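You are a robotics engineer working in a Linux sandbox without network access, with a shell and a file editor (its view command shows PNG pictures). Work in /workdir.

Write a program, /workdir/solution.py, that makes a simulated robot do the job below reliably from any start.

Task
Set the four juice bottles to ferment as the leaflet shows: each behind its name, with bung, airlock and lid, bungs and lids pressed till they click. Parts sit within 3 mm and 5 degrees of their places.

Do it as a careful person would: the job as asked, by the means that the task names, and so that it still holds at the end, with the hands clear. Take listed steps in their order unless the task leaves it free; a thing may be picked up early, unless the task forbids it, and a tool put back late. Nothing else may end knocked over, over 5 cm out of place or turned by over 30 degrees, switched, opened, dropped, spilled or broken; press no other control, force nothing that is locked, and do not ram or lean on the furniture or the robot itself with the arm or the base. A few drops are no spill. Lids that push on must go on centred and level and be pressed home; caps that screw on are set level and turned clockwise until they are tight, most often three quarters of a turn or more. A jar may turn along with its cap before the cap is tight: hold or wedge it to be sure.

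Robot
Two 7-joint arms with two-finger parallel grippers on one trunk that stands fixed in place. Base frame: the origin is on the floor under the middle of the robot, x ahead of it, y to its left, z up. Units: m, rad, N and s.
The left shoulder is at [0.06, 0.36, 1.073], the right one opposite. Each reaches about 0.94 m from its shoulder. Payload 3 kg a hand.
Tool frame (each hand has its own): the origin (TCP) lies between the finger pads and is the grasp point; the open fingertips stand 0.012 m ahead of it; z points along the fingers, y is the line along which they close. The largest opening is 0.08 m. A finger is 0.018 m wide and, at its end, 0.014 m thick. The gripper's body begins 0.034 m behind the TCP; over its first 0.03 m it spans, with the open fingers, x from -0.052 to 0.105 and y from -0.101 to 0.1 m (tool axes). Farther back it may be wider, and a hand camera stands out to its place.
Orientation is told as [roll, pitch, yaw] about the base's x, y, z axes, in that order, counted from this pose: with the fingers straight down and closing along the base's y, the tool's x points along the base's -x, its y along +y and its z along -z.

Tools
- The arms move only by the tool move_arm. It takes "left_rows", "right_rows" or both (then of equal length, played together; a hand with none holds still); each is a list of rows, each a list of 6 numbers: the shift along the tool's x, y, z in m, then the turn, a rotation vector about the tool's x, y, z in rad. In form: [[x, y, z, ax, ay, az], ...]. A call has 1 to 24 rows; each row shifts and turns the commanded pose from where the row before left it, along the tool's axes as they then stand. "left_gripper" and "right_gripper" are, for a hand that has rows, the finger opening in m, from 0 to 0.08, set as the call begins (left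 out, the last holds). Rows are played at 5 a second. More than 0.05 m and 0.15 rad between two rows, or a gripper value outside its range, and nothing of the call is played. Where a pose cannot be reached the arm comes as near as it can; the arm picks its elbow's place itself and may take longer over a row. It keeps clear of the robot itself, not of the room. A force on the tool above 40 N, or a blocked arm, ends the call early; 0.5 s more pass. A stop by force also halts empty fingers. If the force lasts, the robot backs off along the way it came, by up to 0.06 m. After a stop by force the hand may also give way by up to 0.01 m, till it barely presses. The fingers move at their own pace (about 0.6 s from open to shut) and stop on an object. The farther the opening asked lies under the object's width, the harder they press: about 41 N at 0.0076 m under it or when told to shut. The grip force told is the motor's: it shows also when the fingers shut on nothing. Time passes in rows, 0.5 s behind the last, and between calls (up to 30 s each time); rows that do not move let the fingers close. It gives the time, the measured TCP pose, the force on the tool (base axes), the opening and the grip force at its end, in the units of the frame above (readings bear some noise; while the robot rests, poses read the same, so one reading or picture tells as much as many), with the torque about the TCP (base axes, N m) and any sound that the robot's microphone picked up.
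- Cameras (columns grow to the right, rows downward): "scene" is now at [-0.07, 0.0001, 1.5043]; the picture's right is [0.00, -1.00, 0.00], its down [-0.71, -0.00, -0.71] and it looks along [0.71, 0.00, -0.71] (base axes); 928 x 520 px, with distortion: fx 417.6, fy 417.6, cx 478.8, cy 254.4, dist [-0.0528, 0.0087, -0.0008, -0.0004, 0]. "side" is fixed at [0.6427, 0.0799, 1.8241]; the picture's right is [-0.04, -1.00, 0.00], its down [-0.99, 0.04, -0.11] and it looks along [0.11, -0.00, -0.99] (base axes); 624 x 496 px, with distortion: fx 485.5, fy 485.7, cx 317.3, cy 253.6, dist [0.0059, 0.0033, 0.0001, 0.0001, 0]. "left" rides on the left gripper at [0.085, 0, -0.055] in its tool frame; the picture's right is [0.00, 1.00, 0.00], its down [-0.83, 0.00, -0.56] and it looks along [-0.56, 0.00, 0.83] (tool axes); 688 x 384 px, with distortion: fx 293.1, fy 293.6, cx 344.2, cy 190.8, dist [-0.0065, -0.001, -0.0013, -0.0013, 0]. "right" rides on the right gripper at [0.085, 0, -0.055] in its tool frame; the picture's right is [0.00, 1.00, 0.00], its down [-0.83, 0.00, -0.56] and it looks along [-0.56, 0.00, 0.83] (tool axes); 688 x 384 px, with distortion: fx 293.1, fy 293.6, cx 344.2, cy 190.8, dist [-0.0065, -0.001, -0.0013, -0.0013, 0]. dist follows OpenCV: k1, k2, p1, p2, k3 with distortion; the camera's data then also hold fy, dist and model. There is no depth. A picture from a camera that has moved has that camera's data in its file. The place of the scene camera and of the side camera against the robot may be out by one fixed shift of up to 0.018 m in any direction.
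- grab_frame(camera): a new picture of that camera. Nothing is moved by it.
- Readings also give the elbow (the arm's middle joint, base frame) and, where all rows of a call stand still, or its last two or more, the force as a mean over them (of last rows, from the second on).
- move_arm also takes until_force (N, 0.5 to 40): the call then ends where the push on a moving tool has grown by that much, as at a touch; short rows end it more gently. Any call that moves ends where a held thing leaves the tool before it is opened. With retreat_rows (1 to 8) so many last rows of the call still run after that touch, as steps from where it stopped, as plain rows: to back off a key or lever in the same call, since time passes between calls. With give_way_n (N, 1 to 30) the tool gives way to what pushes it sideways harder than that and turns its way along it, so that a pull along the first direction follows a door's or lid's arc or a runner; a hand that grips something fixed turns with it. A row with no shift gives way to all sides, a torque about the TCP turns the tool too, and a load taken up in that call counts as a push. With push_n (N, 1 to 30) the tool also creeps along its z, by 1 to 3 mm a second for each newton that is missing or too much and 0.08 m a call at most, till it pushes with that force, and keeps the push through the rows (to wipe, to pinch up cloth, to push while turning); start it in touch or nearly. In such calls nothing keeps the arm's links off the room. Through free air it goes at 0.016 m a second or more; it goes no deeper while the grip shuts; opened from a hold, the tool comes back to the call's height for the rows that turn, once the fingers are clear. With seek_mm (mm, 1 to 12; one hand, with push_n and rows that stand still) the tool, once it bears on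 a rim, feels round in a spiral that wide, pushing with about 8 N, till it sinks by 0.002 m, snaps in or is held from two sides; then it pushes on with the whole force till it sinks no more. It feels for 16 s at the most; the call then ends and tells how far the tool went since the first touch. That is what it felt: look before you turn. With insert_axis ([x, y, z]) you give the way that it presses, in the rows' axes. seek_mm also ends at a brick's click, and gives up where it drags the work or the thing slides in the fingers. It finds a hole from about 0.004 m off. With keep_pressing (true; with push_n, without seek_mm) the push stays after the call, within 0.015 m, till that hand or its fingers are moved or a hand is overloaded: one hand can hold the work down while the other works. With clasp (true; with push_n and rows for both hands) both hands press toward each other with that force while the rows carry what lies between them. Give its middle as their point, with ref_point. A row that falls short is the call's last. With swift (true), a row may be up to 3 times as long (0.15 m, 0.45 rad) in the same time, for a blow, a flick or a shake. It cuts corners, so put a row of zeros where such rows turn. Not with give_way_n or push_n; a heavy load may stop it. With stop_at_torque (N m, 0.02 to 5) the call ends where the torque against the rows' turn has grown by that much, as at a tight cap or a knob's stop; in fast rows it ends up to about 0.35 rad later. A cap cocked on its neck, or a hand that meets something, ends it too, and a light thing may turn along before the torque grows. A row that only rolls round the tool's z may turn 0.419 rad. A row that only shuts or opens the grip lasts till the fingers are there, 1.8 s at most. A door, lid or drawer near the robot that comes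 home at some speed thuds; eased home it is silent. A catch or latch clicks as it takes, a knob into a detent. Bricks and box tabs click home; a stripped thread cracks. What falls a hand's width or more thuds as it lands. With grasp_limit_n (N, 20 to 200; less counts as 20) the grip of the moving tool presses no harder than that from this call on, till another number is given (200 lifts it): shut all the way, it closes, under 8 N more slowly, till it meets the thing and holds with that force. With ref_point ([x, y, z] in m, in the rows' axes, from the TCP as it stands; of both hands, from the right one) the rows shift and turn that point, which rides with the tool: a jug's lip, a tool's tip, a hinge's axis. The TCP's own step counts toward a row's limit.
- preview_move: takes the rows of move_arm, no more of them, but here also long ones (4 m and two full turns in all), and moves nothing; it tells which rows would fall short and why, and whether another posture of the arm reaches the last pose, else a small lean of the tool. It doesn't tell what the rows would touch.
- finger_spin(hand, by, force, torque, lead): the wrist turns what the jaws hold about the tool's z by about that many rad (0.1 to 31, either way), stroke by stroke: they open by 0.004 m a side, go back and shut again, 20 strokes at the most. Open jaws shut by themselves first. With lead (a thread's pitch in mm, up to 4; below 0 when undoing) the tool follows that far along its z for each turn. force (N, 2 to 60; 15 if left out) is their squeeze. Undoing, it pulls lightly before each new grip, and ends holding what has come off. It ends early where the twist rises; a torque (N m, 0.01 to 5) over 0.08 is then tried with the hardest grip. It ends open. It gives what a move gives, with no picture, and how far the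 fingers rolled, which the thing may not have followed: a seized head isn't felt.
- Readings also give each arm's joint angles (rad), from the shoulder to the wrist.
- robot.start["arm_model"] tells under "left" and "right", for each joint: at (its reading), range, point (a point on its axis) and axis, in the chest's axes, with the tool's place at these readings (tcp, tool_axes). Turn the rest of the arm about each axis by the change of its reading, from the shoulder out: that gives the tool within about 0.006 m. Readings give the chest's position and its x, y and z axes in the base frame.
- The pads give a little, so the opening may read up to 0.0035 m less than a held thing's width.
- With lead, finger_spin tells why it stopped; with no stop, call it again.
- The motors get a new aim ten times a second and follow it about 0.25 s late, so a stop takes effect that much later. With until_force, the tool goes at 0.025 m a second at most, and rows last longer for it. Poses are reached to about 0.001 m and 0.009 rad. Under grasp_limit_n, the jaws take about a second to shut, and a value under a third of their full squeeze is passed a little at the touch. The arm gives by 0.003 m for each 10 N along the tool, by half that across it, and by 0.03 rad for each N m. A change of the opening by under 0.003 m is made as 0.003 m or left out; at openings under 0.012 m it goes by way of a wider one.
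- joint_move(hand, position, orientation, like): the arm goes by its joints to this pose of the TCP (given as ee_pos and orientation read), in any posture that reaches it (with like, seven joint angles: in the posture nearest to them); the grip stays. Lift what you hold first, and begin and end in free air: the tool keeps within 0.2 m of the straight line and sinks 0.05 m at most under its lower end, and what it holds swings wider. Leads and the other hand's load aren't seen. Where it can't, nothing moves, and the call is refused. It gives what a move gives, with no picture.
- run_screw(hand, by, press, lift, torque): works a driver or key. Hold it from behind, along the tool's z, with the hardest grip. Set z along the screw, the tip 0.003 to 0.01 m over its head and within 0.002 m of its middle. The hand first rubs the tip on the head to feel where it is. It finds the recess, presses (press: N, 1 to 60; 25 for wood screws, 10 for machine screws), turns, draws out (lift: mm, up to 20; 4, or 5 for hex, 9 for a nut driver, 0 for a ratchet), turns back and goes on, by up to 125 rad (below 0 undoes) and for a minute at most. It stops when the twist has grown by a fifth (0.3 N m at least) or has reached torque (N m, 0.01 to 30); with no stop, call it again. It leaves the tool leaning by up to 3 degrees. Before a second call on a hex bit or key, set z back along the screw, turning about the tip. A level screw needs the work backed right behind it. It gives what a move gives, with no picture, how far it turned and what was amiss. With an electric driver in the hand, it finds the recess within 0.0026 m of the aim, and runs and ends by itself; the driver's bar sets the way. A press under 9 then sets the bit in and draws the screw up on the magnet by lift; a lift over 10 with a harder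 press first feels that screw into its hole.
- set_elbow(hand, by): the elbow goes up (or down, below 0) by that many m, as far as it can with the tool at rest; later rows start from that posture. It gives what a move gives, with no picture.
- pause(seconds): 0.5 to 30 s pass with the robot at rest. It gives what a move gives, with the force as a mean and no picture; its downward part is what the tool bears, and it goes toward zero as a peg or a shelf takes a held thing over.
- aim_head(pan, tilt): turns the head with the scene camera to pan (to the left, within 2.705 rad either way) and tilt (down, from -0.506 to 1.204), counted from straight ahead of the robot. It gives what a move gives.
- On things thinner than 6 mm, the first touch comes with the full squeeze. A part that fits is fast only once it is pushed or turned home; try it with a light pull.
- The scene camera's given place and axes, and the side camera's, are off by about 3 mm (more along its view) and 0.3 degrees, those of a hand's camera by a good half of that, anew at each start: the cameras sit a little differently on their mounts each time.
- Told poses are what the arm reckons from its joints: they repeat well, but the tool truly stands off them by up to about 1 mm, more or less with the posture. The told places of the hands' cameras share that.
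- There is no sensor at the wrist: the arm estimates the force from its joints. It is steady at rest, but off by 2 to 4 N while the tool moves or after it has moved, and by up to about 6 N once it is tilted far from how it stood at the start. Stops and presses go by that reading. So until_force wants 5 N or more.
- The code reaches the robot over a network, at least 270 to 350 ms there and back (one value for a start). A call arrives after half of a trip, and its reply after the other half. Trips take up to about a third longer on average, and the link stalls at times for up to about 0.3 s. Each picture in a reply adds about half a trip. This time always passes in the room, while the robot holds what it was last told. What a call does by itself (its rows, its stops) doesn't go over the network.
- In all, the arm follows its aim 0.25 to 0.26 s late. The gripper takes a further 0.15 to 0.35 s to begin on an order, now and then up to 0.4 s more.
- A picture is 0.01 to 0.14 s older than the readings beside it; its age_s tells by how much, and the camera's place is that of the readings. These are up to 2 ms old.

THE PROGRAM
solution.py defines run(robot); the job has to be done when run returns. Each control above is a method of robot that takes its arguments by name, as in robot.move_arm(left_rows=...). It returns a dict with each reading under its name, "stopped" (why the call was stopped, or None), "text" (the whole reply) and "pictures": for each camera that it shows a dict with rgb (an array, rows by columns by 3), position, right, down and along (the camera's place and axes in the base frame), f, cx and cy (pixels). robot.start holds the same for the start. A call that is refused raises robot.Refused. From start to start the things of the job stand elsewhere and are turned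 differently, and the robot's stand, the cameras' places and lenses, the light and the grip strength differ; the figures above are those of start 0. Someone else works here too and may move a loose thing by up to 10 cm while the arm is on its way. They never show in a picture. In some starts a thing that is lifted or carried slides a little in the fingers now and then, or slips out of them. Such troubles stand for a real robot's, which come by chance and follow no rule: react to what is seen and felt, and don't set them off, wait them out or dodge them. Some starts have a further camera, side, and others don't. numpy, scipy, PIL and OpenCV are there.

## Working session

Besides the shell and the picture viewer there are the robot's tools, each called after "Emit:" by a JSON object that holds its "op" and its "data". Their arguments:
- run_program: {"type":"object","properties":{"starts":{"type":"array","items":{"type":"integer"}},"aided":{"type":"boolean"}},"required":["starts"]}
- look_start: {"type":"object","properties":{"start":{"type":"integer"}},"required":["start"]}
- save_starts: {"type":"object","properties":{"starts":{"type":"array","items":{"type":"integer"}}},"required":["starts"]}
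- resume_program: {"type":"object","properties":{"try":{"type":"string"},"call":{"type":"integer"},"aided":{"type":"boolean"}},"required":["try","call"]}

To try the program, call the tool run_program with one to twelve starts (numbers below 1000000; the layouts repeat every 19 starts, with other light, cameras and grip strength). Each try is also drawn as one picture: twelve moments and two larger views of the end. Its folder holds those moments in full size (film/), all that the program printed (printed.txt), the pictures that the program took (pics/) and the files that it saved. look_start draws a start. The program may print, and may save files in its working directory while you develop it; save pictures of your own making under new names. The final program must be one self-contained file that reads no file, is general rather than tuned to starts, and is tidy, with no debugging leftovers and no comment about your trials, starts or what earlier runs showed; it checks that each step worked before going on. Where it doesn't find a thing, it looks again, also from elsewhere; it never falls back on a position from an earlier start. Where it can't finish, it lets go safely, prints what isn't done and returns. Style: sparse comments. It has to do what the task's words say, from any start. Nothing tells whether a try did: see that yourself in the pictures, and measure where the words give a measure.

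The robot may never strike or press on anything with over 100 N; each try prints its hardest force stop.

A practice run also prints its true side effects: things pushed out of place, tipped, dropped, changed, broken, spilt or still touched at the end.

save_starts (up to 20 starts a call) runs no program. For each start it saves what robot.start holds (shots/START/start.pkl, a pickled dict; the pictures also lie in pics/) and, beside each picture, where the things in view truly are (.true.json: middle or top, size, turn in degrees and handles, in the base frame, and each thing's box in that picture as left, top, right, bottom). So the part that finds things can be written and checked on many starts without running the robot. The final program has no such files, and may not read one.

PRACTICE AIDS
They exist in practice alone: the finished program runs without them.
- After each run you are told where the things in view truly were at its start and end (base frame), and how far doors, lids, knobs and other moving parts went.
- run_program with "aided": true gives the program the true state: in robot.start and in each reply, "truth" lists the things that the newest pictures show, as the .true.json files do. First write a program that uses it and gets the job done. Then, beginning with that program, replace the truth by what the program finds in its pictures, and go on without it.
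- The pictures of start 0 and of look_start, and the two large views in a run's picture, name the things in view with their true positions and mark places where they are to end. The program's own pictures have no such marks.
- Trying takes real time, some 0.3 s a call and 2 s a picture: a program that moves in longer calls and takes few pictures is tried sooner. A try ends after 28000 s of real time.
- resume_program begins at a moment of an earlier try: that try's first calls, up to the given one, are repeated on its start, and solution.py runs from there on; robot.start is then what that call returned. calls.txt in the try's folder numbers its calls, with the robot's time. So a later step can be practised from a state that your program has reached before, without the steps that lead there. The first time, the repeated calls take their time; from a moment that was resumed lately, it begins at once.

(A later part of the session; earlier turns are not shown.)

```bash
    def hidden(self, pose, target):
        share = np.linspace(0.08, 1, 24)[:, None]
        ray = target + share * (pose.p + pose.axes @ CAMERA - target)[..., None, :]
        return (ray[..., 2] < self.height(ray, 0.008)).any(-1)


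def stack_relief(world, slot, thing=None):
    """The relief without this thing and without what stands in this slot."""
    return Relief(world, [t for t in world.things if t is thing or (slot is not None and t.slot == slot)])


def opening_for(kind):
    return kind.width + (0.022 if kind is BOTTLE else 0.014)


def lowest(tilt):
    """Height of the TCP over the table when the hand touches it."""
    return -(hand_points(0.03) @ tool_axes(0, tilt)[2]).min()


def viewpoint(relief, hand, pose, body, target, rise, angle):
    """A pose above this one, moved where there is room so that the target lies at this angle from the fingers."""
    ahead, above = level_dir(pose.heading), pose.moved(rise * UP)
    eye = above.p + pose.axes @ CAMERA
    shift = dot(target - eye, ahead) - (eye - target)[..., 2] * np.tan(min(angle + pose.tilt, 1.2))
    shift = np.clip(shift, -0.035, 0.035)[..., None] * ahead
    free = relief.gap(hand, above.p + shift, pose.axes, body, 0.008) > 0.005
    return above.moved(shift * (free & np.isfinite(strain(hand, above.p + shift, pose.axes)))[..., None])


def grasp_view(relief, hand, thing, grasp, opening, rise=0.075):
    return viewpoint(relief, hand, grasp, hand_points(opening), thing.at(0.6 * thing.kind.height), rise, 0.55)


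def seat_view(relief, hand, hold, goal, seat):
    kind = hold.thing.kind
    depth, body = kind.mouth - kind.seat, np.vstack([hand_points(kind.width), hold.points()])
    if kind is BOTTLE:
        return goal.moved((depth + 0.025) * UP)
    return viewpoint(relief, hand, goal, body, seat + depth * UP, depth + 0.04, 0.35)


def stand_view(world, hand, hold, hover, view):
    """A pose beside this one from which the held bottle hides little of the stand."""
    relief, body = Relief(world), np.vstack([hand_points(BOTTLE.width), hold.points()])

    def worth(pose):
        trial = copy(view).put(pose.p, pose.axes, hold)
        shown = trial.sees(world.stand.outline(trial.eye)[0], world.things).mean()
        free = relief.gap(hand, pose.p, pose.axes, body, 0.016) > 0.012 and np.isfinite(strain(hand, pose.p, pose.axes))
        return min(shown, 0.45) - 0.5 * np.linalg.norm(pose.p - hover.p) + free
    return max((hover.moved(shift) for shift in grid(XY, 0.09, 0.03)), key=worth)


@dataclass
class Grip:
    """One grasp, or with arrays a family of them."""
    pose: Pose
    width: float
    opening: float
    cost: float = 0.0


def with_openings(pose, width, opening, cost=0.0):
    return [Grip(pose, width, opening, cost), Grip(pose, width, width + 0.008, cost + 3)]


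def standing_grips(thing, tilt):
    """Grasps round a part that stands on one of its ends."""
    kind = thing.kind
    height = min((kind.grip if thing.upright else 0.002) + tip_drop(tilt), 0.058 if kind is AIRLOCK else 1)
    corner = 0.0
    if thing.inverted:
        height, corner = max(height, lowest(tilt) + 0.0015), 0.005 * (abs(tilt) > 0.55) * np.sign(tilt)
    foot = thing.base if thing.upright else thing.at(kind.height)
    pose = Pose(foot + height * UP - corner * level_dir(HEADINGS), HEADINGS, tilt)
    return with_openings(pose, kind.width, opening_for(kind))


def righting_grips(thing, upright_tilt):
    """Grasps of a lying part that leave it upright at this tilt of the hand."""
    kind, tilt = thing.kind, upright_tilt - np.pi / 2 + np.arcsin(thing.axis[2])
    places = (.058, .064, .069) if kind is AIRLOCK else (kind.grip + tip_drop(upright_tilt),)
    along, depth = np.array([(a, d) for a in places for d in (.011, .008, .005)]).T
    p = thing.at(along[:, None]) + (tip_drop(tilt) - depth)[:, None] * unit(UP - thing.axis[2] * thing.axis)
    cost = (300 if kind is AIRLOCK else 900) * (.011 - depth) + 150 * (along - along.min())
    return with_openings(Pose(p, np.full(len(p), thing.heading), tilt), kind.width, opening_for(kind), cost)


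def lying_grips(thing, tilt):
    """Grasps that lift a lying part as it is: across it, askew or end to end."""
    kind, grips = thing.kind, []
    places = {AIRLOCK: (.05, .04, .06, .032, .068), BUNG: (.019,), LID: (.0065,)}[kind]
    along, depth, side = np.array([(a, d, s) for a in places for d in (.010, .005) for s in (0, np.pi)]).T
    p = thing.at(along[:, None]) + (tip_drop(tilt) - depth)[:, None] * UP
    for skew in np.radians([0, 15, -15, 30, -30]):
        opening = round((kind.width + 0.018 * abs(np.sin(skew))) / np.cos(skew) + 0.012, 3)
        cost = 100 * np.abs(along - places[0]) + 200 * (.010 - depth) + 10 * skew ** 2
        grips.append(Grip(Pose(p, thing.heading + side + skew, tilt), kind.width, opening, cost))
    low, depth = (0.022, -0.0065) if kind is AIRLOCK else (0, 0.006)
    p = thing.at((low + kind.height) / 2) + (tip_drop(tilt) - depth) * UP
    pose = Pose(np.array([p, p]), thing.heading + np.array([1, -1]) * np.pi / 2, tilt)
    return grips + [Grip(pose, kind.height - low, kind.height - low + 0.014, 4.0)]


def best_grip(relief, hand, thing, families):
    best = None
    for family in families:
        pose = family.pose
        cost = family.cost + strain(hand, pose.p, pose.axes) + sum(3 * (np.cos(pose.heading - h) > 0.9) for h in thing.tried)
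        if cost.min() < cost_of(best):
            cost += relief.crowding(hand, pose.p, pose.axes, hand_points(family.opening))
        if cost.min() < cost_of(best):
            view = grasp_view(relief, hand, thing, pose, family.opening)
            cost += 0.3 * strain(hand, view.p, view.axes) + 3 * relief.hidden(view, thing.middle)
            i = np.argmin(cost)
            if cost[i] < cost_of(best):
                best = replace(family, pose=Pose(pose.p[i], pose.heading[i], pose.tilt), cost=cost[i])
    return best


def best_goal(relief, hand, hold, seat):
    """The cheapest pose that puts the held part on its seat, and its cost."""
    kind, goal = hold.thing.kind, hold.pose(seat, HEADINGS)
    cost = strain(hand, goal.p, goal.axes)
    if np.isfinite(cost).any():
        view = seat_view(relief, hand, hold, goal, seat)
        cost += relief.crowding(hand, goal.p, goal.axes, hand_points(opening_for(kind)))
        cost += 0.3 * strain(hand, view.p, view.axes) + 1.5 * relief.hidden(view, seat + (kind.mouth - kind.seat) * UP)
    i = np.argmin(cost)
    return cost[i], Pose(goal.p[i], HEADINGS[i], hold.tilt)


def cost_of(choice):
    return choice.cost if choice else np.inf


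def open_spots(world, relief):
    """Places on the bare table with room around them, and how cramped each is."""
    room = cv2.distanceTransform(np.uint8((world.bare > 0) & (relief.top < TABLE + 0.001)), cv2.DIST_L2, 5) * CELL
    index = np.argwhere(room[::18, ::18] > 0.035) * 18
    spots = np.column_stack([index * CELL + CORNER, np.full(len(index), TABLE)])
    return spots, 60 * np.maximum(0.07 - room[tuple(index.T)], 0) + 2 * (relief.height(spots, 0.1) > STAND_TOP)


@dataclass
class Job:
    cost: float
    hand: str
    thing: Thing
    grip: Grip
    goal: Pose
    slot: int = None     # None: the part is set down on the table
    final: bool = True


class Planner:
    """Chooses the next part to carry, the hand, the grasp and the slot."""

    def __init__(self, world, kind):
        self.world, self.kind = world, kind
        self.grips, self.goals, self.reliefs = {}, {}, {}
        self.free = [s for s in range(4) if not world.stacked(s, kind)
                     and (kind is BOTTLE or getattr(world.under(s, kind), 'home', False))]

    def relief(self, slot, thing):
        if (slot, thing) not in self.reliefs:
            self.reliefs[slot, thing] = stack_relief(self.world, slot, thing)
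        return self.reliefs[slot, thing]

    def fits(self, thing, slot):
        return self.kind is not BOTTLE or thing.juice == self.world.stand.names[slot]

    def grip(self, hand, thing, tilt, source):
        if (hand, thing, tilt) not in self.grips:
            families = (standing_grips if thing.upright else righting_grips)(thing, np.radians(tilt))
            self.grips[hand, thing, tilt] = best_grip(self.relief(thing.slot, source), hand, thing, families)
        return self.grips[hand, thing, tilt]

    def goal(self, hand, hold, slot, source):
        source = source if source.slot is not None else None
        key = hand, slot, source, round(hold.tilt, 2), tuple(hold.base.round(3))
        if key not in self.goals:
            self.goals[key] = best_goal(self.relief(slot, source), hand, hold, self.world.seat(slot, self.kind))
        return self.goals[key]

    def direct(self, thing, slot, source=None):
        """The best single carry to a slot. The thing may be imagined; source is then the real part."""
        best, source = None, source or thing
        tilts = (0, -10, 10, -20, 20, -30, 30) if thing.upright else (45, 40, 50, 35, 55, 60, 65) if thing.lying else ()
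        for hand in SIDES:
            for tilt in tilts:
                cost = len(thing.tried) + (0.002 * tilt ** 2 + 0.02 * max(tilt, 0) if thing.upright else 0)
                grip = self.grip(hand, thing, tilt, source) if cost < cost_of(best) else None
                if cost + cost_of(grip) < cost_of(best):
                    goal_cost, goal = self.goal(hand, hold_at(thing, grip.pose.p, grip.pose.axes), slot, source)
                    if cost + grip.cost + goal_cost < cost_of(best):
                        best = Job(cost + grip.cost + goal_cost, hand, thing, grip, goal, slot)
        return best

    def relay(self, thing, slot, via):
        """First leg of a carry that no single arm can make: the part rests in another slot between."""
        first = self.direct(thing, via)
        second = first and self.direct(Thing(self.kind, self.world.seat(via, self.kind), slot=via), slot, thing)
        return second and replace(first, cost=first.cost + second.cost + 8, final=False)

    def set_downs(self, thing, turn, tilts):
        """Ways to move a part to an open spot while the hand's tilt changes by turn, cheapest first."""
        relief, jobs = self.relief(None, thing), []
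        spots, cramp = open_spots(self.world, relief)
        spot, heading = (a.ravel() for a in np.meshgrid(range(len(spots)), HEADINGS[::3]))
        for hand in SIDES if len(spots) else ():
            families = [(lying_grips if thing.lying else standing_grips)(thing, tilt) for tilt in np.radians(tilts)]
            grips = [best_grip(relief, hand, thing, family) for family in families]
            grip = min(grips, key=lambda grip: cost_of(grip) + (0 if turn or not grip else 5 * grip.pose.tilt ** 2))
            if grip:
                hold, tilt = hold_at(thing, grip.pose.p, grip.pose.axes), grip.pose.tilt + turn
                rest, axes = hold.placed(np.zeros(3), tool_axes(0, tilt)), tool_axes(heading, tilt)
                p = spots[spot] - axes @ (rest.middle @ tool_axes(0, tilt)) + (rest.middle[2] - rest.bottom) * UP
                cost = grip.cost + cramp[spot] + strain(hand, p, axes) + 5 * np.linalg.norm(p - grip.pose.p, axis=1)
                for i in np.argsort(cost)[:min(250, np.isfinite(cost).sum())]:
                    total = cost[i] + relief.crowding(hand, p[i], axes[i], hand_points(grip.opening))
                    jobs.append(Job(total, hand, thing, grip, Pose(p[i], heading[i], tilt)))
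        return sorted((job for job in jobs if np.isfinite(job.cost)), key=cost_of)

    def rehandle(self, thing):
        """First leg for a part that cannot be carried home as it lies: it is set down in a better pose."""
        shifts = (0, 15, -15, 30, -30)
        jobs = self.set_downs(thing, 0, shifts) if not thing.inverted else sorted(
            self.set_downs(thing, np.pi / 2, (-55, -57)) + self.set_downs(thing, -np.pi / 2, (32, 34)), key=cost_of)
        best = None
        for job in jobs[:120]:
            if job.cost + 9 < cost_of(best):
                rest = hold_at(thing, job.grip.pose.p, job.grip.pose.axes).placed(job.goal.p, job.goal.axes)
                rest.tried = ()
                onward = min((cost_of(self.direct(rest, s, thing)) for s in self.free if self.fits(thing, s)), default=np.inf)
                cost = job.cost + 6 + (min(onward, 30) if thing.inverted else onward)
                best = replace(job, cost=cost) if cost < cost_of(best) else best
        if thing.inverted and cost_of(best) > 45:
            roomy = (job for job in self.set_downs(thing, 0, shifts) if np.linalg.norm(job.goal.p - job.grip.pose.p) > 0.04)
            best = next(roomy, best)
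        return best

    def next_job(self):
        parts = [t for t in self.world.things if t.kind is self.kind and not t.home and len(t.tried) < 6]
        seated = [t for t in parts if t.slot is not None and self.fits(t, t.slot)]
        redo = [job for job in (self.direct(t, t.slot) for t in seated) if job]
        choices = [job for job in redo if not job.thing.passing]
        for thing in parts if self.free and not choices else ():
            if not thing.upright and thing.slot is None:
                job = min((self.direct(thing, slot) for slot in self.free), key=cost_of)
                job = job if cost_of(job) < 12 else min(job, self.rehandle(thing), key=cost_of)
                choices += [job] if job else []
        if choices:
            return min(choices, key=cost_of)
        for slot in self.free:
            fitting = [t for t in parts if self.fits(t, slot) and t.upright]
            jobs = [job for job in (self.direct(t, slot) for t in fitting) if job]
            if min(map(cost_of, jobs), default=np.inf) > 10:
                relays = (self.relay(t, slot, via) for t in fitting if t.slot is None for via in self.free if via != slot)
                jobs += [job for job in relays if job]
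            if jobs:
                choices.append(min(jobs, key=lambda job: job.cost - 20 * (job.thing.slot is not None)))
        urgent = [job for job in choices if job.thing.slot is not None] or [job for job in choices if not job.final]
        if choices or redo:
            return max(urgent or choices or redo, key=cost_of)
        movable = [t for t in parts if t.upright and t.slot is None and t.kind is not AIRLOCK]
        return min((self.rehandle(t) for t in movable), key=cost_of, default=None)


'''
open(C,'w').write(head+mid+tail)
E
cat > src/d_arm.py <<'E'
# ---------------------------------------------------------------- arms

class Arm:
    """One arm with its camera and its load. It keeps track of the commanded pose, since rows are steps from it."""

    def __init__(self, robot, hand):
        self.robot, self.hand = robot, hand
        self.camera = self.hold = None
        self.clicked = False
        self.read(robot.start)
        self.resync()

    def read(self, reply):
        hand = self.hand
        self.p = np.array(reply[hand + '_ee_pos'])
        self.axes = Rotation.from_euler('xyz', reply[hand + '_orientation']).as_matrix() * (-1, 1, -1)
        self.force = np.array(reply.get(hand + '_mean force') or reply[hand + '_ft_force'])
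        self.width = reply[hand + '_grip_width']
        self.stopped = reply.get('stopped')
        self.short = 'out of reach' in reply.get('text', '')
        self.clicked |= any(sound in str(reply.get('heard')) for sound in ('snap', 'click'))

    def resync(self):
        self.aim_p, self.aim_axes = self.p, self.axes

    @property
    def pose(self):
        x, y, z = self.aim_axes.T
        ahead = np.cross(y, UP)
        return Pose(self.aim_p, np.arctan2(ahead[1], ahead[0]), np.arctan2(-x[2], -z[2]))

    def look(self):
        picture = self.robot.grab_frame(camera=self.hand)['pictures'][self.hand]
        self.camera = self.camera or Camera(picture, self)
        if not self.camera.calibrated and not self.hold:
            self.camera.calibrate(View(picture, self.camera, self))
        return View(picture, self.camera, self, self.hold)

    def steps_to(self, pose, step):
        turn = Rotation.from_matrix(self.aim_axes.T @ pose.axes).as_rotvec()
        return max(np.linalg.norm(pose.p - self.aim_p) / step, np.linalg.norm(turn) / 0.14), turn

    def rows(self, pose, step=0.045):
        count, turn = self.steps_to(pose, step)
        count = max(1, int(np.ceil(count - 1e-6)))
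        rows, shift = [], (pose.p - self.aim_p) / count
        for _ in range(count):
            rows.append([*map(float, shift @ self.aim_axes), *map(float, turn / count)])
            self.aim_axes = self.aim_axes @ Rotation.from_rotvec(turn / count).as_matrix()
        self.aim_p, self.aim_axes = pose.p, pose.axes
        return rows

    def play(self, rows, opening=None, **options):
        if opening is not None:
            options[self.hand + '_gripper'] = float(opening)
        for i in range(0, len(rows), 24):
            try:
                self.read(self.robot.move_arm(**{self.hand + '_rows': rows[i:i + 24]}, **options))
            except self.robot.Refused as refusal:
                self.stopped = str(refusal)
            if self.hold and (self.width < 0.007 or 'left the tool' in (self.stopped or '')):
                self.hold, self.stopped = None, 'the part slipped out'
            if self.stopped or self.short:
                break
        if self.short or (self.stopped and 'as much as was asked' not in self.stopped):
            self.resync()
            raise Trouble(self.stopped or 'a pose was out of reach')

    def move(self, pose, step=0.045, opening=None):
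        self.play(self.rows(pose, step) + still(2), opening)

    def follow(self, path, goal, opening=None):
        rows = self.rows(path[0])
        rows += still(1) if np.abs(rows).max() > 0.004 else []
        for pose, after in zip(path[1:], path[2:] + [None]):
            if after is None or self.steps_to(after, 0.045)[0] > 1:
                rows += self.rows(pose)
        if path[-1].p[2] > goal.p[2] + 0.001:
            rows += still(1)
        self.play(rows + self.rows(goal) + still(2), opening)
        if np.linalg.norm(self.p - goal.p) > 0.003:
            self.resync()
            self.move(goal)

    def descend(self, pose):
        """Goes across at the present height, then straight down."""
        self.play(self.rows(pose.moved((self.aim_p[2] - pose.p[2]) * UP)) + self.rows(pose) + still(2))

    def trim(self, pose):
        """Goes to a pose nearby, allowing for how far the tool stands off its commanded place."""
        self.aim_p = self.aim_p + (self.p - self.aim_p) * (1, 1, 0)
        self.play(self.rows(pose))

    def feel(self, goal, force, slow=0.006):
        """Goes to goal until something is touched, slowly on the last stretch; true at a touch."""
        start, way = self.aim_p, unit(goal.p - self.aim_p)
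        rows = self.rows(goal.moved(-slow * way), 0.005) if dot(goal.p - start, way) > slow else []
        self.play(rows + self.rows(goal, 0.0016), until_force=force)
        if self.stopped:
            self.aim_p = start + dot(self.p - start, way) * way
        return bool(self.stopped)

    def close(self, squeeze):
        self.play(still(8), 0.0, grasp_limit_n=squeeze)

    def open(self, opening):
        self.hold = None
        self.play(still(4), opening)

    def raise_elbow(self):
        self.read(self.robot.set_elbow(hand=self.hand, by=0.3))
        self.resync()


def still(count):
    return [[0.0] * 6] * count


E
cat > src/e_task.py <<'E'
# ---------------------------------------------------------------- the job

NUDGES = 0.0017 * np.array([(0, 0), (1, 0), (-1, 0), (0, 1), (0, -1)])


class Worker:
    def __init__(self, robot):
        self.arms = {hand: Arm(robot, hand) for hand in SIDES}
        self.world = World()
        self.job = None       # the carry under way
        self.origin = None    # the hand's pose and the hold when the part left its place

    def travel(self, arm, goal, opening=None):
        body = hand_points(round(max(arm.width, opening or 0), 3))
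        if arm.hold:
            body = np.vstack([body, arm.hold.points()])
        for last in (False, True):
            try:
                return arm.follow(route(Relief(self.world), arm.hand, arm.pose, goal, body), goal, opening)
            except Trouble:
                if last or arm.stopped:
                    raise
                arm.raise_elbow()

    def park(self, arm):
        spot = Pose(np.array([0.45, 0.52 * SIDES[arm.hand], 1.06]), 0.0, 0.0)
        if np.linalg.norm(arm.p - spot.p) > 0.01:
            self.travel(arm, spot)

    def take_turn(self, hand):
        for other in self.arms.values():
            if other.hand != hand:
                self.park(other)
        return self.arms[hand]

    def look_from(self, hand, pose):
        arm = self.take_turn(hand)
        if arm.p[2] < 1.0:
            self.travel(arm, arm.pose.moved((1.0 - arm.p[2]) * UP))
        self.travel(arm, pose, 0.08)
        return arm.look()

    def survey(self, thorough=False):
        """Looks over the table with both hands, and from more places if something is missing."""
        world, first = self.world, max(SIDES, key=lambda hand: self.arms[hand].p[0])
        views = [self.look_from(hand, Pose(np.array([x, y * SIDES[hand], 1.05]), 0.0, np.radians(tilt)))
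                 for hand in sorted(SIDES, key=lambda hand: hand != first)
                 for x, y, tilt in ((0.62, 0.08, -15), (0.72, 0.22, -25), (0.62, 0.36, -15))]
        if not thorough:
            chart(views, world)
        if thorough or not world.stand or any(world.missing(kind) > 0 for kind in LEVELS):
            targets = [np.array([x, y * side, TABLE]) for x, y in ((0.92, 0.2), (0.75, 0.5), (0.55, 0.15)) for side in (1, -1)]
            if world.stand:
                targets += [world.stand.point(along, across, TABLE) for along in (-0.1, 0.1) for across in (-0.1, 0.1)]
            places = [lookout([target + (-back, 0, 0.38) for back in (0, 0.05, 0.1, 0.15, 0.2, 0.25)], target) for target in targets]
            views += [self.look_from(*place) for place in sorted(filter(None, places), key=lambda place: place[1].p[1])]
            chart(views, world)

    def read_names(self):
        stand = self.world.stand
        facing = -1 if stand.axes[1] @ stand.centre > 0 else 1
        for shift, side in [(shift, side) for shift in (0, 0.07, -0.07) for side in (facing, -facing)]:
            eyes = [stand.point(shift + along, side * away, 1.08) for away in (0.19, 0.16, 0.13, 0.11) for along in (0, 0.06, -0.06)]
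            place = lookout(eyes, stand.point(0, side * STAND_HALF[1], STAND_TOP))
            stand.names = place and read_plates(self.look_from(*place), self.world, side)
            if stand.names:
                return
        raise Trouble('the names on the stand could not be read')

    def sight(self, thing, views, reach):
        """Updates a thing's place from the newest picture, then from all; raises Trouble if it has moved."""
        before = replace(thing)
        if not confirm(thing, views[-1:], self.world, reach):
            if thing.slot is None:
                self.world.things.remove(thing)
                self.world.ghosts.append(thing)
            raise Trouble(f'the {thing.kind.name} is not where it was')
        if np.linalg.norm((thing.middle - before.middle)[:2]) > 0.6 * reach or dot(thing.axis, before.axis) < 0.97:
            raise Trouble(f'the {thing.kind.name} has moved')
        if len(views) > 1:
            confirm(thing, views, self.world, 0.002)

    def sight_stand(self, views):
        stand = self.world.stand
        match = fit([stand], views, self.world.things, grid(XY, 0.004, 0.001), freedoms(XY, 0.001, [UP], 0.005))
        if match.shown > 0.15:
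            if match.edge < 0.3:
                raise Trouble('the stand has moved')
            stand.centre, stand.yaw = match.model.centre, match.model.yaw

    def grasp(self, arm, job):
        world, thing, grip = self.world, job.thing, job.grip
        planned = replace(thing)
        self.travel(arm, grasp_view(stack_relief(world, thing.slot, thing), arm.hand, thing, grip.pose, grip.opening), grip.opening)
        views = [arm.look()]
        self.sight(thing, views, 0.012)
        audit(views[0], world)
        clear = max(thing.corners()[:, 2].max() + 0.008 + tip_drop(grip.pose.tilt) - grip.pose.p[2], 0.01) * UP
        arm.descend(carried_along(grip.pose, planned, thing).moved(clear))
        self.sight(thing, views + [arm.look()], 0.008)
        pose = carried_along(grip.pose, planned, thing)
        arm.trim(pose.moved(clear))
        if arm.feel(pose, 7):
            if arm.p[2] > pose.p[2] + 0.006:
                raise Trouble('the fingers met something')
            arm.move(arm.pose.moved(0.001 * UP))
        arm.close(thing.kind.squeeze)
        slack = 0.011 if thing.kind is BUNG or job.slot is None else 0.004
        if not max(grip.width - slack, 0.007) < arm.width < grip.width + slack:
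            raise Trouble(f'the {thing.kind.name} was missed')
        arm.hold = hold_at(thing, arm.p, arm.axes)
        arm.hold.squash = max(0, 1 - (arm.width + 0.0015) / grip.width) * (thing.kind is BUNG)
        self.origin = Pose(arm.p, pose.heading, pose.tilt), replace(arm.hold)
        world.things.remove(thing)

    def check_hold(self, arm):
        """A picture in which the held part has been measured."""
        view = arm.look()
        inspect(view, arm.hold)
        return view

    def insert(self, arm, job):
        """Brings the held part over its seat, measures both and lowers it in."""
        world, hold, slot, kind = self.world, arm.hold, job.slot, job.thing.kind
        arm.move(arm.pose.moved(0.05 * UP), 0.02)
        view = self.check_hold(arm)
        if np.linalg.norm(hold.base - self.origin[1].base) > (0.012 if kind in (BOTTLE, AIRLOCK) else 0.006):
            raise Trouble(f'the {kind.name} has slid in the fingers')
        audit(view, world)
        for nudges in (NUDGES[:1], NUDGES, 2 * NUDGES):
            relief, seat = stack_relief(world, slot), world.seat(slot, kind)
            cost, goal = best_goal(relief, arm.hand, hold, seat)
            if not np.isfinite(cost):
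                raise Trouble('the place cannot be reached')
            hover = seat_view(relief, arm.hand, hold, goal, seat)
            self.travel(arm, stand_view(world, arm.hand, hold, hover, view) if kind is BOTTLE else hover)
            views = [self.check_hold(arm)]
            self.sight_seat(slot, kind, views)
            audit(views[0], world)
            if abs(hold.tilt - goal.tilt) > 0.1:
                continue
            clear = (kind.mouth - kind.seat + (0.012 if kind is BOTTLE else 0.008)) * UP
            arm.descend(hold.pose(world.seat(slot, kind), goal.heading).moved(clear))
            self.sight_seat(slot, kind, views + [self.check_hold(arm)])
            goal = hold.pose(world.seat(slot, kind), goal.heading)
            if self.lower(arm, goal, clear, nudges, 0.004 if job.final or not kind.clicks else -0.002):
                return
        raise Trouble(f'the {kind.name} did not go in')

    def sight_seat(self, slot, kind, views):
        if kind is BOTTLE:
            self.sight_stand(views)
        else:
            self.sight(self.world.under(slot, kind), views, 0.01)

    def lower(self, arm, goal, clear, nudges, beyond):
        """Lowers the part by feel, trying again a little to each side if it is held up."""
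        arm.clicked = False
        for ahead, across in nudges:
            aim = goal.moved(ahead * level_dir(goal.heading) + across * goal.axes[:, 1])
            arm.trim(aim.moved(clear))
            arm.feel(aim.moved(-beyond * UP), 8, 0.02 if arm.hold.thing.kind is BUNG else 0.012)
            if arm.p[2] - goal.p[2] < 0.005:
                return True
            arm.move(aim.moved(clear), 0.01)
        return False

    def press(self, arm):
        """Pushes down by steps until the click, then takes the push off again."""
        start = arm.pose
        arm.play(still(2), 0.0, grasp_limit_n=45)
        rest = arm.force[2]
        for depth in np.arange(0.010, 0.032, 0.004):
            if arm.clicked or arm.force[2] - rest > 31 or arm.force[2] > 33:
                break
            arm.play(arm.rows(start.moved(-depth * UP), 0.002) + still(2))
        arm.move(start.moved((arm.p[2] - start.p[2]) * UP), 0.004)

    def release(self, arm, opening):
        """Opens the fingers and rises to where the part can be seen."""
        thing, rest = arm.hold.thing, arm.hold.placed(arm.p, arm.axes)
        thing.base, thing.axis = rest.base, rest.axis if rest.lying else UP * np.sign(rest.axis[2])
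        self.world.things.append(thing)
        arm.open(opening)
        view = grasp_view(stack_relief(self.world, thing.slot, thing), arm.hand, thing, arm.pose, opening, 0.06)
        arm.play(arm.rows(arm.pose.moved(0.06 * UP), 0.03) + arm.rows(view) + still(2))

    def finish(self, arm, job):
        """Presses the seated part home if it is one that clicks, lets go and checks how it sits."""
        world, thing, kind = self.world, job.thing, job.thing.kind
        thing.tried = thing.tried if thing.slot == job.slot else ()
        thing.slot, thing.passing, self.origin = job.slot, not job.final, None
        if job.final and kind.clicks:
            thing.presses += 1
            self.press(arm)
        self.release(arm, opening_for(kind))
        views = [arm.look()]
        self.sight(thing, views, 0.01)
        if kind is BOTTLE:
            self.sight_stand(views)
        fast = arm.clicked or thing.presses > 1 if kind.clicks else job.final
        thing.home = fast and (world.sits_well(thing) or (kind.clicks and arm.clicked) or len(thing.tried) > 1)

    def set_down(self, arm, job):
        thing = job.thing
        self.travel(arm, job.goal.moved(0.025 * UP))
        arm.feel(job.goal.moved(-0.002 * UP), 6, 0.012)
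        thing.tried = ()
        self.release(arm, job.grip.opening)
        self.sight(thing, [arm.look()], 0.016)

    def carry(self, job):
        arm, thing = self.take_turn(job.hand), job.thing
        self.job = job
        thing.tried += (job.grip.pose.heading,)
        self.grasp(arm, job)
        arm.clicked = False
        if job.slot is None:
            self.set_down(arm, job)
        else:
            if not (thing.kind.clicks and thing.slot == job.slot and self.world.sits_well(thing)):
                self.insert(arm, job)
            self.finish(arm, job)
        self.job = None

    def let_go(self):
        """Ends a carry that went wrong: a held part goes back to where it was, and the hand rises clear."""
        if self.job:
            arm, opening = self.arms[self.job.hand], self.job.grip.opening
            if arm.hold and self.origin:
                (pose, first), hold, self.origin = self.origin, arm.hold, None
                tilt = pose.tilt + hold.tilt - first.tilt
                goal = Pose(pose.p + pose.axes @ first.base - tool_axes(pose.heading, tilt) @ hold.base, pose.heading, tilt)
                clear = 0.045 * UP
                self.travel(arm, goal.moved(clear))
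                if not self.lower(arm, goal, clear, NUDGES, 0.002):
                    arm.feel(goal, 8)
            if arm.hold:
                arm.feel(arm.pose.moved((TABLE - arm.hold.placed(arm.p, arm.axes).bottom) * UP), 8)
                self.release(arm, opening)
            elif arm.width > 0.007:
                arm.open(max(opening, arm.width))
            self.job = None

    def next_job(self, searches):
        """The next carry of the lowest unfinished level; levels that were searched for in vain are passed over."""
        world = self.world
        if not world.stand:
            return None, BOTTLE
        for kind in LEVELS:
            if not all(world.done(slot, kind) for slot in range(4)):
                if kind is BOTTLE and not world.stand.names:
                    self.read_names()
                job = Planner(world, kind).next_job()
                if job or searches[kind] < 2:
                    return job, kind
        return None, None

    def work(self):
        searches, troubles, stale, fresh = dict.fromkeys(LEVELS, 0), 0, True, False
        for _ in range(90):
            try:
                self.let_go()
                if stale:
                    self.survey()
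                    stale, fresh = False, True
                job, kind = self.next_job(searches)
                if job:
                    fresh = False
                    self.carry(job)
                elif kind and searches[kind] < 2:
                    searches[kind] += 1
                    self.world.ghosts.clear()
                    self.survey(thorough=True)
                elif fresh:
                    return
                else:
                    stale = True
            except Trouble as trouble:
                print('Looking again:', trouble)
                stale, troubles = True, troubles + 1
                if troubles > 25:
                    return

    def stop(self):
        for step in [self.let_go] * 2 + [lambda arm=arm: self.park(arm) for arm in self.arms.values()]:
            try:
                step()
            except Trouble as trouble:
                print('While clearing the hands:', trouble)
        names = getattr(self.world.stand, 'names', None) or ('first', 'second', 'third', 'fourth')
        left = [f'{names[slot]} {kind.name}' for kind in LEVELS for slot in range(4) if not self.world.done(slot, kind)]
        print('Not done: ' + ', '.join(left) if left else 'All four bottles are set to ferment.')


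def carried_along(pose, before, after):
    """The pose moved as a thing has moved."""
    turn = after.heading - before.heading
    return Pose(after.middle + Rotation.from_rotvec(turn * UP).apply(pose.p - before.middle), pose.heading + turn, pose.tilt)


def run(robot):
    worker = Worker(robot)
    try:
        worker.work()
    finally:
        worker.stop()
E
python3 - <<'E'
def sub(path, a, b, n=1):
    s=open(path).read(); assert s.count(a)>=1, (path,a); open(path,'w').write(s.replace(a,b,n))
C='/workdir/src/c_plan.py'
sub(C,"""    if not np.isfinite(costs[hand][i]):
        raise Trouble('no hand can look there')
    return hand, Pose(p[i], heading[i], tilt[i])""","""    return (hand, Pose(p[i], heading[i], tilt[i])) if np.isfinite(costs[hand][i]) else None""")
E
cat > dev/t8.py <<'E'
exec(open('/workdir/dev/core.py').read())
def show(w,E):
    T=[];st=None
    for e in E:
        a,b=from_truth(e['reply']['truth']); T+=a; st=st or b
    print('   stand',w.stand and (1000*(w.stand.centre-st.centre),round((np.degrees(w.stand.yaw-st.yaw)+90)%180-90,2)))
    for k in LEVELS+(SOCKET,):
        o=[]
        for t in w.things:
            if t.kind is k:
                tr=min([x for x in T if x.kind is k],key=lambda x:np.linalg.norm(x.middle-t.middle),default=t); d=1000*(t.middle-tr.middle)
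                o.append(('' if t.slot is None else 's%d'%t.slot)+(str(d.round(1)) if np.linalg.norm(d)<20 and tr is not t else 'at'+str((1000*t.base).round()))+('' if t.upright else ' axis'+str(t.axis))+(' WRONG' if t.juice!=tr.juice else ''))
        print('  ',k.name,*o)
ims=[]
for run in RUNS:
    r=Run(run); S=[e for e in r.G if e['tag']=='survey']
    for i in range(0,min(len(S),18 if '31' in run else 12),6):
        E=S[i:i+6]; V=[r.view(e) for e in E]; w=World(); t0=time.time(); chart(V,w); print(run,E[0]['n'],'t %.1f'%(time.time()-t0)); show(w,E)
        t0=time.time(); n=len(w.things); old=set(w.things); chart(V,w); print('   again: t %.1f'%(time.time()-t0),n,len(w.things),[t.kind.name for t in old-set(w.things) if t.kind is not SOCKET])
        pickle.dump(w,open(f'/workdir/dev/w_{run}_{i}.pkl','wb'))
        top=Relief(w).top; im=cv2.applyColorMap((np.clip((top-TABLE)/.28,0,1)**.4*255).astype('u1'),cv2.COLORMAP_INFERNO); im[(w.bare>0)&(top<=np.float32(TABLE))]=(60,120,60); ims.append(lab(im,run))
montage(ims,'/workdir/dev/a.png',3,.7)
E
python3 dev/t8.py
```

```text
008_start13 3 t 11.1
   stand (array([-0.85, -1.02]), np.float64(0.45))
   bottle [ 0.8  0.3 -0. ] [ 0.6  0.1 -0. ] [ 0.8  0.3 -0. ] [-0.3 -0.1 -0. ]
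   bung [-1.4 -0.9  0. ] [-1.4 -0.8  0. ] [-0.9 -0.9  0. ] [-1.3 -0.8  0. ]
   airlock [-1.2 -1.1  0. ] [-1.5 -0.9  0. ] [-1.3 -0.9  0. ] [-0.6 -0.9  0.1] axis[-0.76  0.65  0.  ]
   lid [-1.4 -1.1 -0.5] [-1.4 -1.2 -0.5] [-1.5 -1.  -0.5] at[ 806. -336.  728.]
   socket at[ 806. -398.  728.] at[ 742. -398.  728.] at[ 680. -398.  728.] at[ 616. -398.  728.]
   again: t 3.2 20 20 []
009_start31 3 t 15.4
   stand (array([-0.32,  1.22]), np.float64(-0.23))
   bottle [-1.4  1.3 -0. ] [-1.7  1.6 -0. ] [-0.7  1.3 -0. ] [-0.8  1.8 -0. ]
   bung [0.1 1.5 0. ] [0.2 1.6 0. ] [0.4 1.5 0. ] [0.6 1.4 0. ]
   airlock [1.6 0.7 0. ] [2.1 0.6 0. ] [1.  0.8 0. ] [ 2.6  4.6 -7.4] axis[-0.02  1.   -0.02]
   lid [ 0.7  1.7 -0.5] [ 2.   0.8 -0.5] at[ 858. -234.  728.] [ 0.9  1.  -0.5]
   socket at[ 796. -296.  728.] at[ 859. -296.  728.] at[ 732. -296.  728.] at[ 669. -296.  728.]
   again: t 4.2 20 20 []
009_start31 230 t 17.6
   stand (array([0.11, 0.6 ]), np.float64(-0.42))
   bottle s0[ 0.7  1.7 -0. ] s1[ 0.9  1.2 -0. ] s2[ 0.1  1.9 -0. ] s3[ 0.6  1.5 -0. ]
   bung s0[ 0.6  1.6 -0. ] s1[ 0.7  1.1 -0. ] s2[ 0.1  2.  -0. ] s3[ 1.   1.2 -0. ]
   airlock [2.6 0.3 0. ] [ 1.6  1.  -2.2] axis[-0.01  1.   -0.  ] [1.7 0.7 0. ] at[1075.  556.  737.] axis[-0.72 -0.7   0.  ]
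   lid [ 0.7  1.5 -0.5] [ 1.2  1.6 -0.5] [ 1.4  0.7 -0.5] at[ 858. -234.  728.]
   socket at[ 859. -297.  728.] at[ 732. -296.  728.] at[ 668. -296.  728.]
   again: t 4.3 19 19 []
009_start31 258 t 32.0
   stand (array([-0.62,  1.52]), np.float64(0.18))
   bottle s0[ 0.5  1.6 -0. ] s1[ 0.7  1.1 -0. ] s2[-0.2  1.8 -0. ] s3[ 0.3  1.6 -0. ]
   bung s0[ 0.4  1.5 -0. ] s1[ 0.4  1.1 -0. ] s2[-0.4  2.  -0. ] at[ 537. -256.  738.] axis[1.   0.02 0.01]
   airlock [1.3 0.5 0. ] [ 1.2  0.9 -2.4] axis[-0.04  1.   -0.  ]
   lid [-0.4  1.4 -0.5] [ 0.4  1.5 -0.5] [ 0.6  0.8 -0.5] at[ 858. -229.  728.]
   socket at[ 733. -294.  728.] at[ 670. -295.  728.]
   again: t 13.6 16 16 []
009_start45 3 t 3.8
   stand (array([-0.44, -0.25]), np.float64(-0.55))
   bottle [ 0.3 -0.2 -0. ] [ 0.3  0.  -0. ] [ 0.  -0.3 -0. ] [-0.1  0.5 -0. ]
   bung [-0.6  0.4  0. ] [-1.3  0.7  0. ] [-0.5  0.5  0. ] [-1.   0.5  0. ]
   airlock [-1.3  0.4  0. ] [-1.   0.5  0. ] [-0.6 -0.   0. ] [-1.4  0.1  0. ]
   lid at[ 837. -342.  728.] [-0.6  0.6 -0.5] [-1.1  0.1 -0.5] [-1.4  0.8 -0.5]
   socket at[ 638. -378.  728.] at[ 826. -393.  728.] at[ 763. -388.  728.] at[ 701. -383.  728.]
   again: t 2.7 20 20 []
009_start45 224 t 29.7
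   stand (array([-0.41,  0.04]), np.float64(-0.42))
   bottle s3[-0.  -0.1 -0. ] s2[-0.   0.2 -0. ] s0[-1.  -0.2 -0. ]
   bung s0[-0.7 -0.2 -0. ] s2[-0.1  0.1 -0. ] s3[-0.2 -0.1 -0. ]
   airlock [-0.5  0.3  0. ] [-1.3  0.3  0. ] [ 0.2 -0.1  0.1] axis[0.56 0.83 0.  ] at[1093.  361.  735.] axis[-1.   -0.05 -0.  ]
   lid at[ 837. -342.  728.] [-1.3  0.2 -0.5] [-1.1  0.5 -0.5] [-0.5  0.2 -0.5]
   socket at[ 826. -394.  728.] at[ 764. -389.  728.]
   again: t 18.4 16 16 []
009_start57 3 t 13.2
   stand (array([ 0.23, -0.37]), np.float64(-0.37))
   bottle [ 0.2 -0.3 -0. ] [ 1.   0.1 -0. ] [ 0.5  0.3 -0. ] [ 0.3  0.1 -0. ]
   bung [ 0.2 -0.   0. ] [-0.3  0.4  0. ] [-0.6 -0.   0. ] [-0.3  0.5  0. ]
   airlock [-0.1  0.7  0. ] [-0.8  0.1  0. ] [-0.   0.8  0. ] [1.1 1.7 0.2] axis[ 0.17 -0.99  0.01]
   lid [-0.5  0.3 -0.5] [ 0.5  0.4 -0.5] [ 0.3  0.6 -0.5] at[ 848. -204.  728.]
   socket at[ 792. -272.  728.] at[ 854. -266.  728.] at[ 667. -285.  728.] at[ 729. -279.  728.]
   again: t 3.8 20 20 []
009_start57 197 t 17.3
   stand (array([ 0.34, -0.74]), np.float64(-0.56))
   bottle s0[-0.2  0.1 -0. ] s1[ 0.1  0.  -0. ] s3[ 0.1  0.1 -0. ] s2[ 0.4 -0.1 -0. ]
   bung s0[-0.2 -0.  -0. ] s1[-0. -0. -0.] s2[ 0.2 -0.3 -0. ] s3[ 0.7 -0.1 -0. ]
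   airlock [-0.2  0.6  0. ] [-0.9  0.9  0. ] [-0.2  0.8  0. ] [1.2 1.7 0.1] axis[ 0.17 -0.98  0.01]
   lid [ 0.4  0.7 -0.5] [-0.4  0.4 -0.5] [ 0.5  0.4 -0.5] at[ 848. -204.  728.]
   socket at[ 792. -272.  728.] at[ 854. -266.  728.] at[ 667. -285.  728.] at[ 729. -279.  728.]
   again: t 3.0 20 20 []
009_start87 3 t 6.2
   stand (array([ 0.42, -2.3 ]), np.float64(0.19))
   bottle [ 0.3 -1.6 -0. ] [ 0.3 -1.1 -0. ] [ 0.6 -1.2 -0. ] [ 0.5 -1.8 -0. ]
   bung [ 0.1 -1.8  0. ] [ 0.  -1.6  0. ] [-0.2 -1.2  0. ] [-0.1 -1.8  0. ]
   airlock [-0.7 -1.3  0. ] [-0.7 -0.3  0. ] [-0.5 -0.9  0. ] [-0.7 -0.5  0. ]
   lid [ 0.1 -1.2 -0.5] [ 0.  -1.3 -0.5] [ 0.  -0.9 -0.5] at[ 794. -226.  728.]
   socket at[ 793. -287.  728.] at[ 730. -286.  728.] at[ 605. -285.  728.] at[ 667. -285.  728.]
   again: t 2.8 20 20 []
009_start87 375 t 32.1
   stand (array([ 0.63, -2.54]), np.float64(0.09))
   bottle s1[ 1.  -1.9 -0. ] s2[ 0.6 -1.6 -0. ] s3[ 0.9 -2.2 -0. ]
   bung at[489. -38. 739.] axis[ 1.    0.01 -0.06]
   airlock at[898. 480. 735.] axis[-0.28 -0.96  0.  ]
   lid at[ 651. -105.  720.] at[1024. -106.  744.] axis[ 0.02 -1.    0.  ] at[1017.  302.  739.] axis[-0.21  0.98 -0.  ]
   socket at[ 605. -285.  728.] at[ 668. -286.  728.] at[ 730. -286.  728.] at[ 794. -287.  728.]
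   again: t 31.8 12 13 []
```

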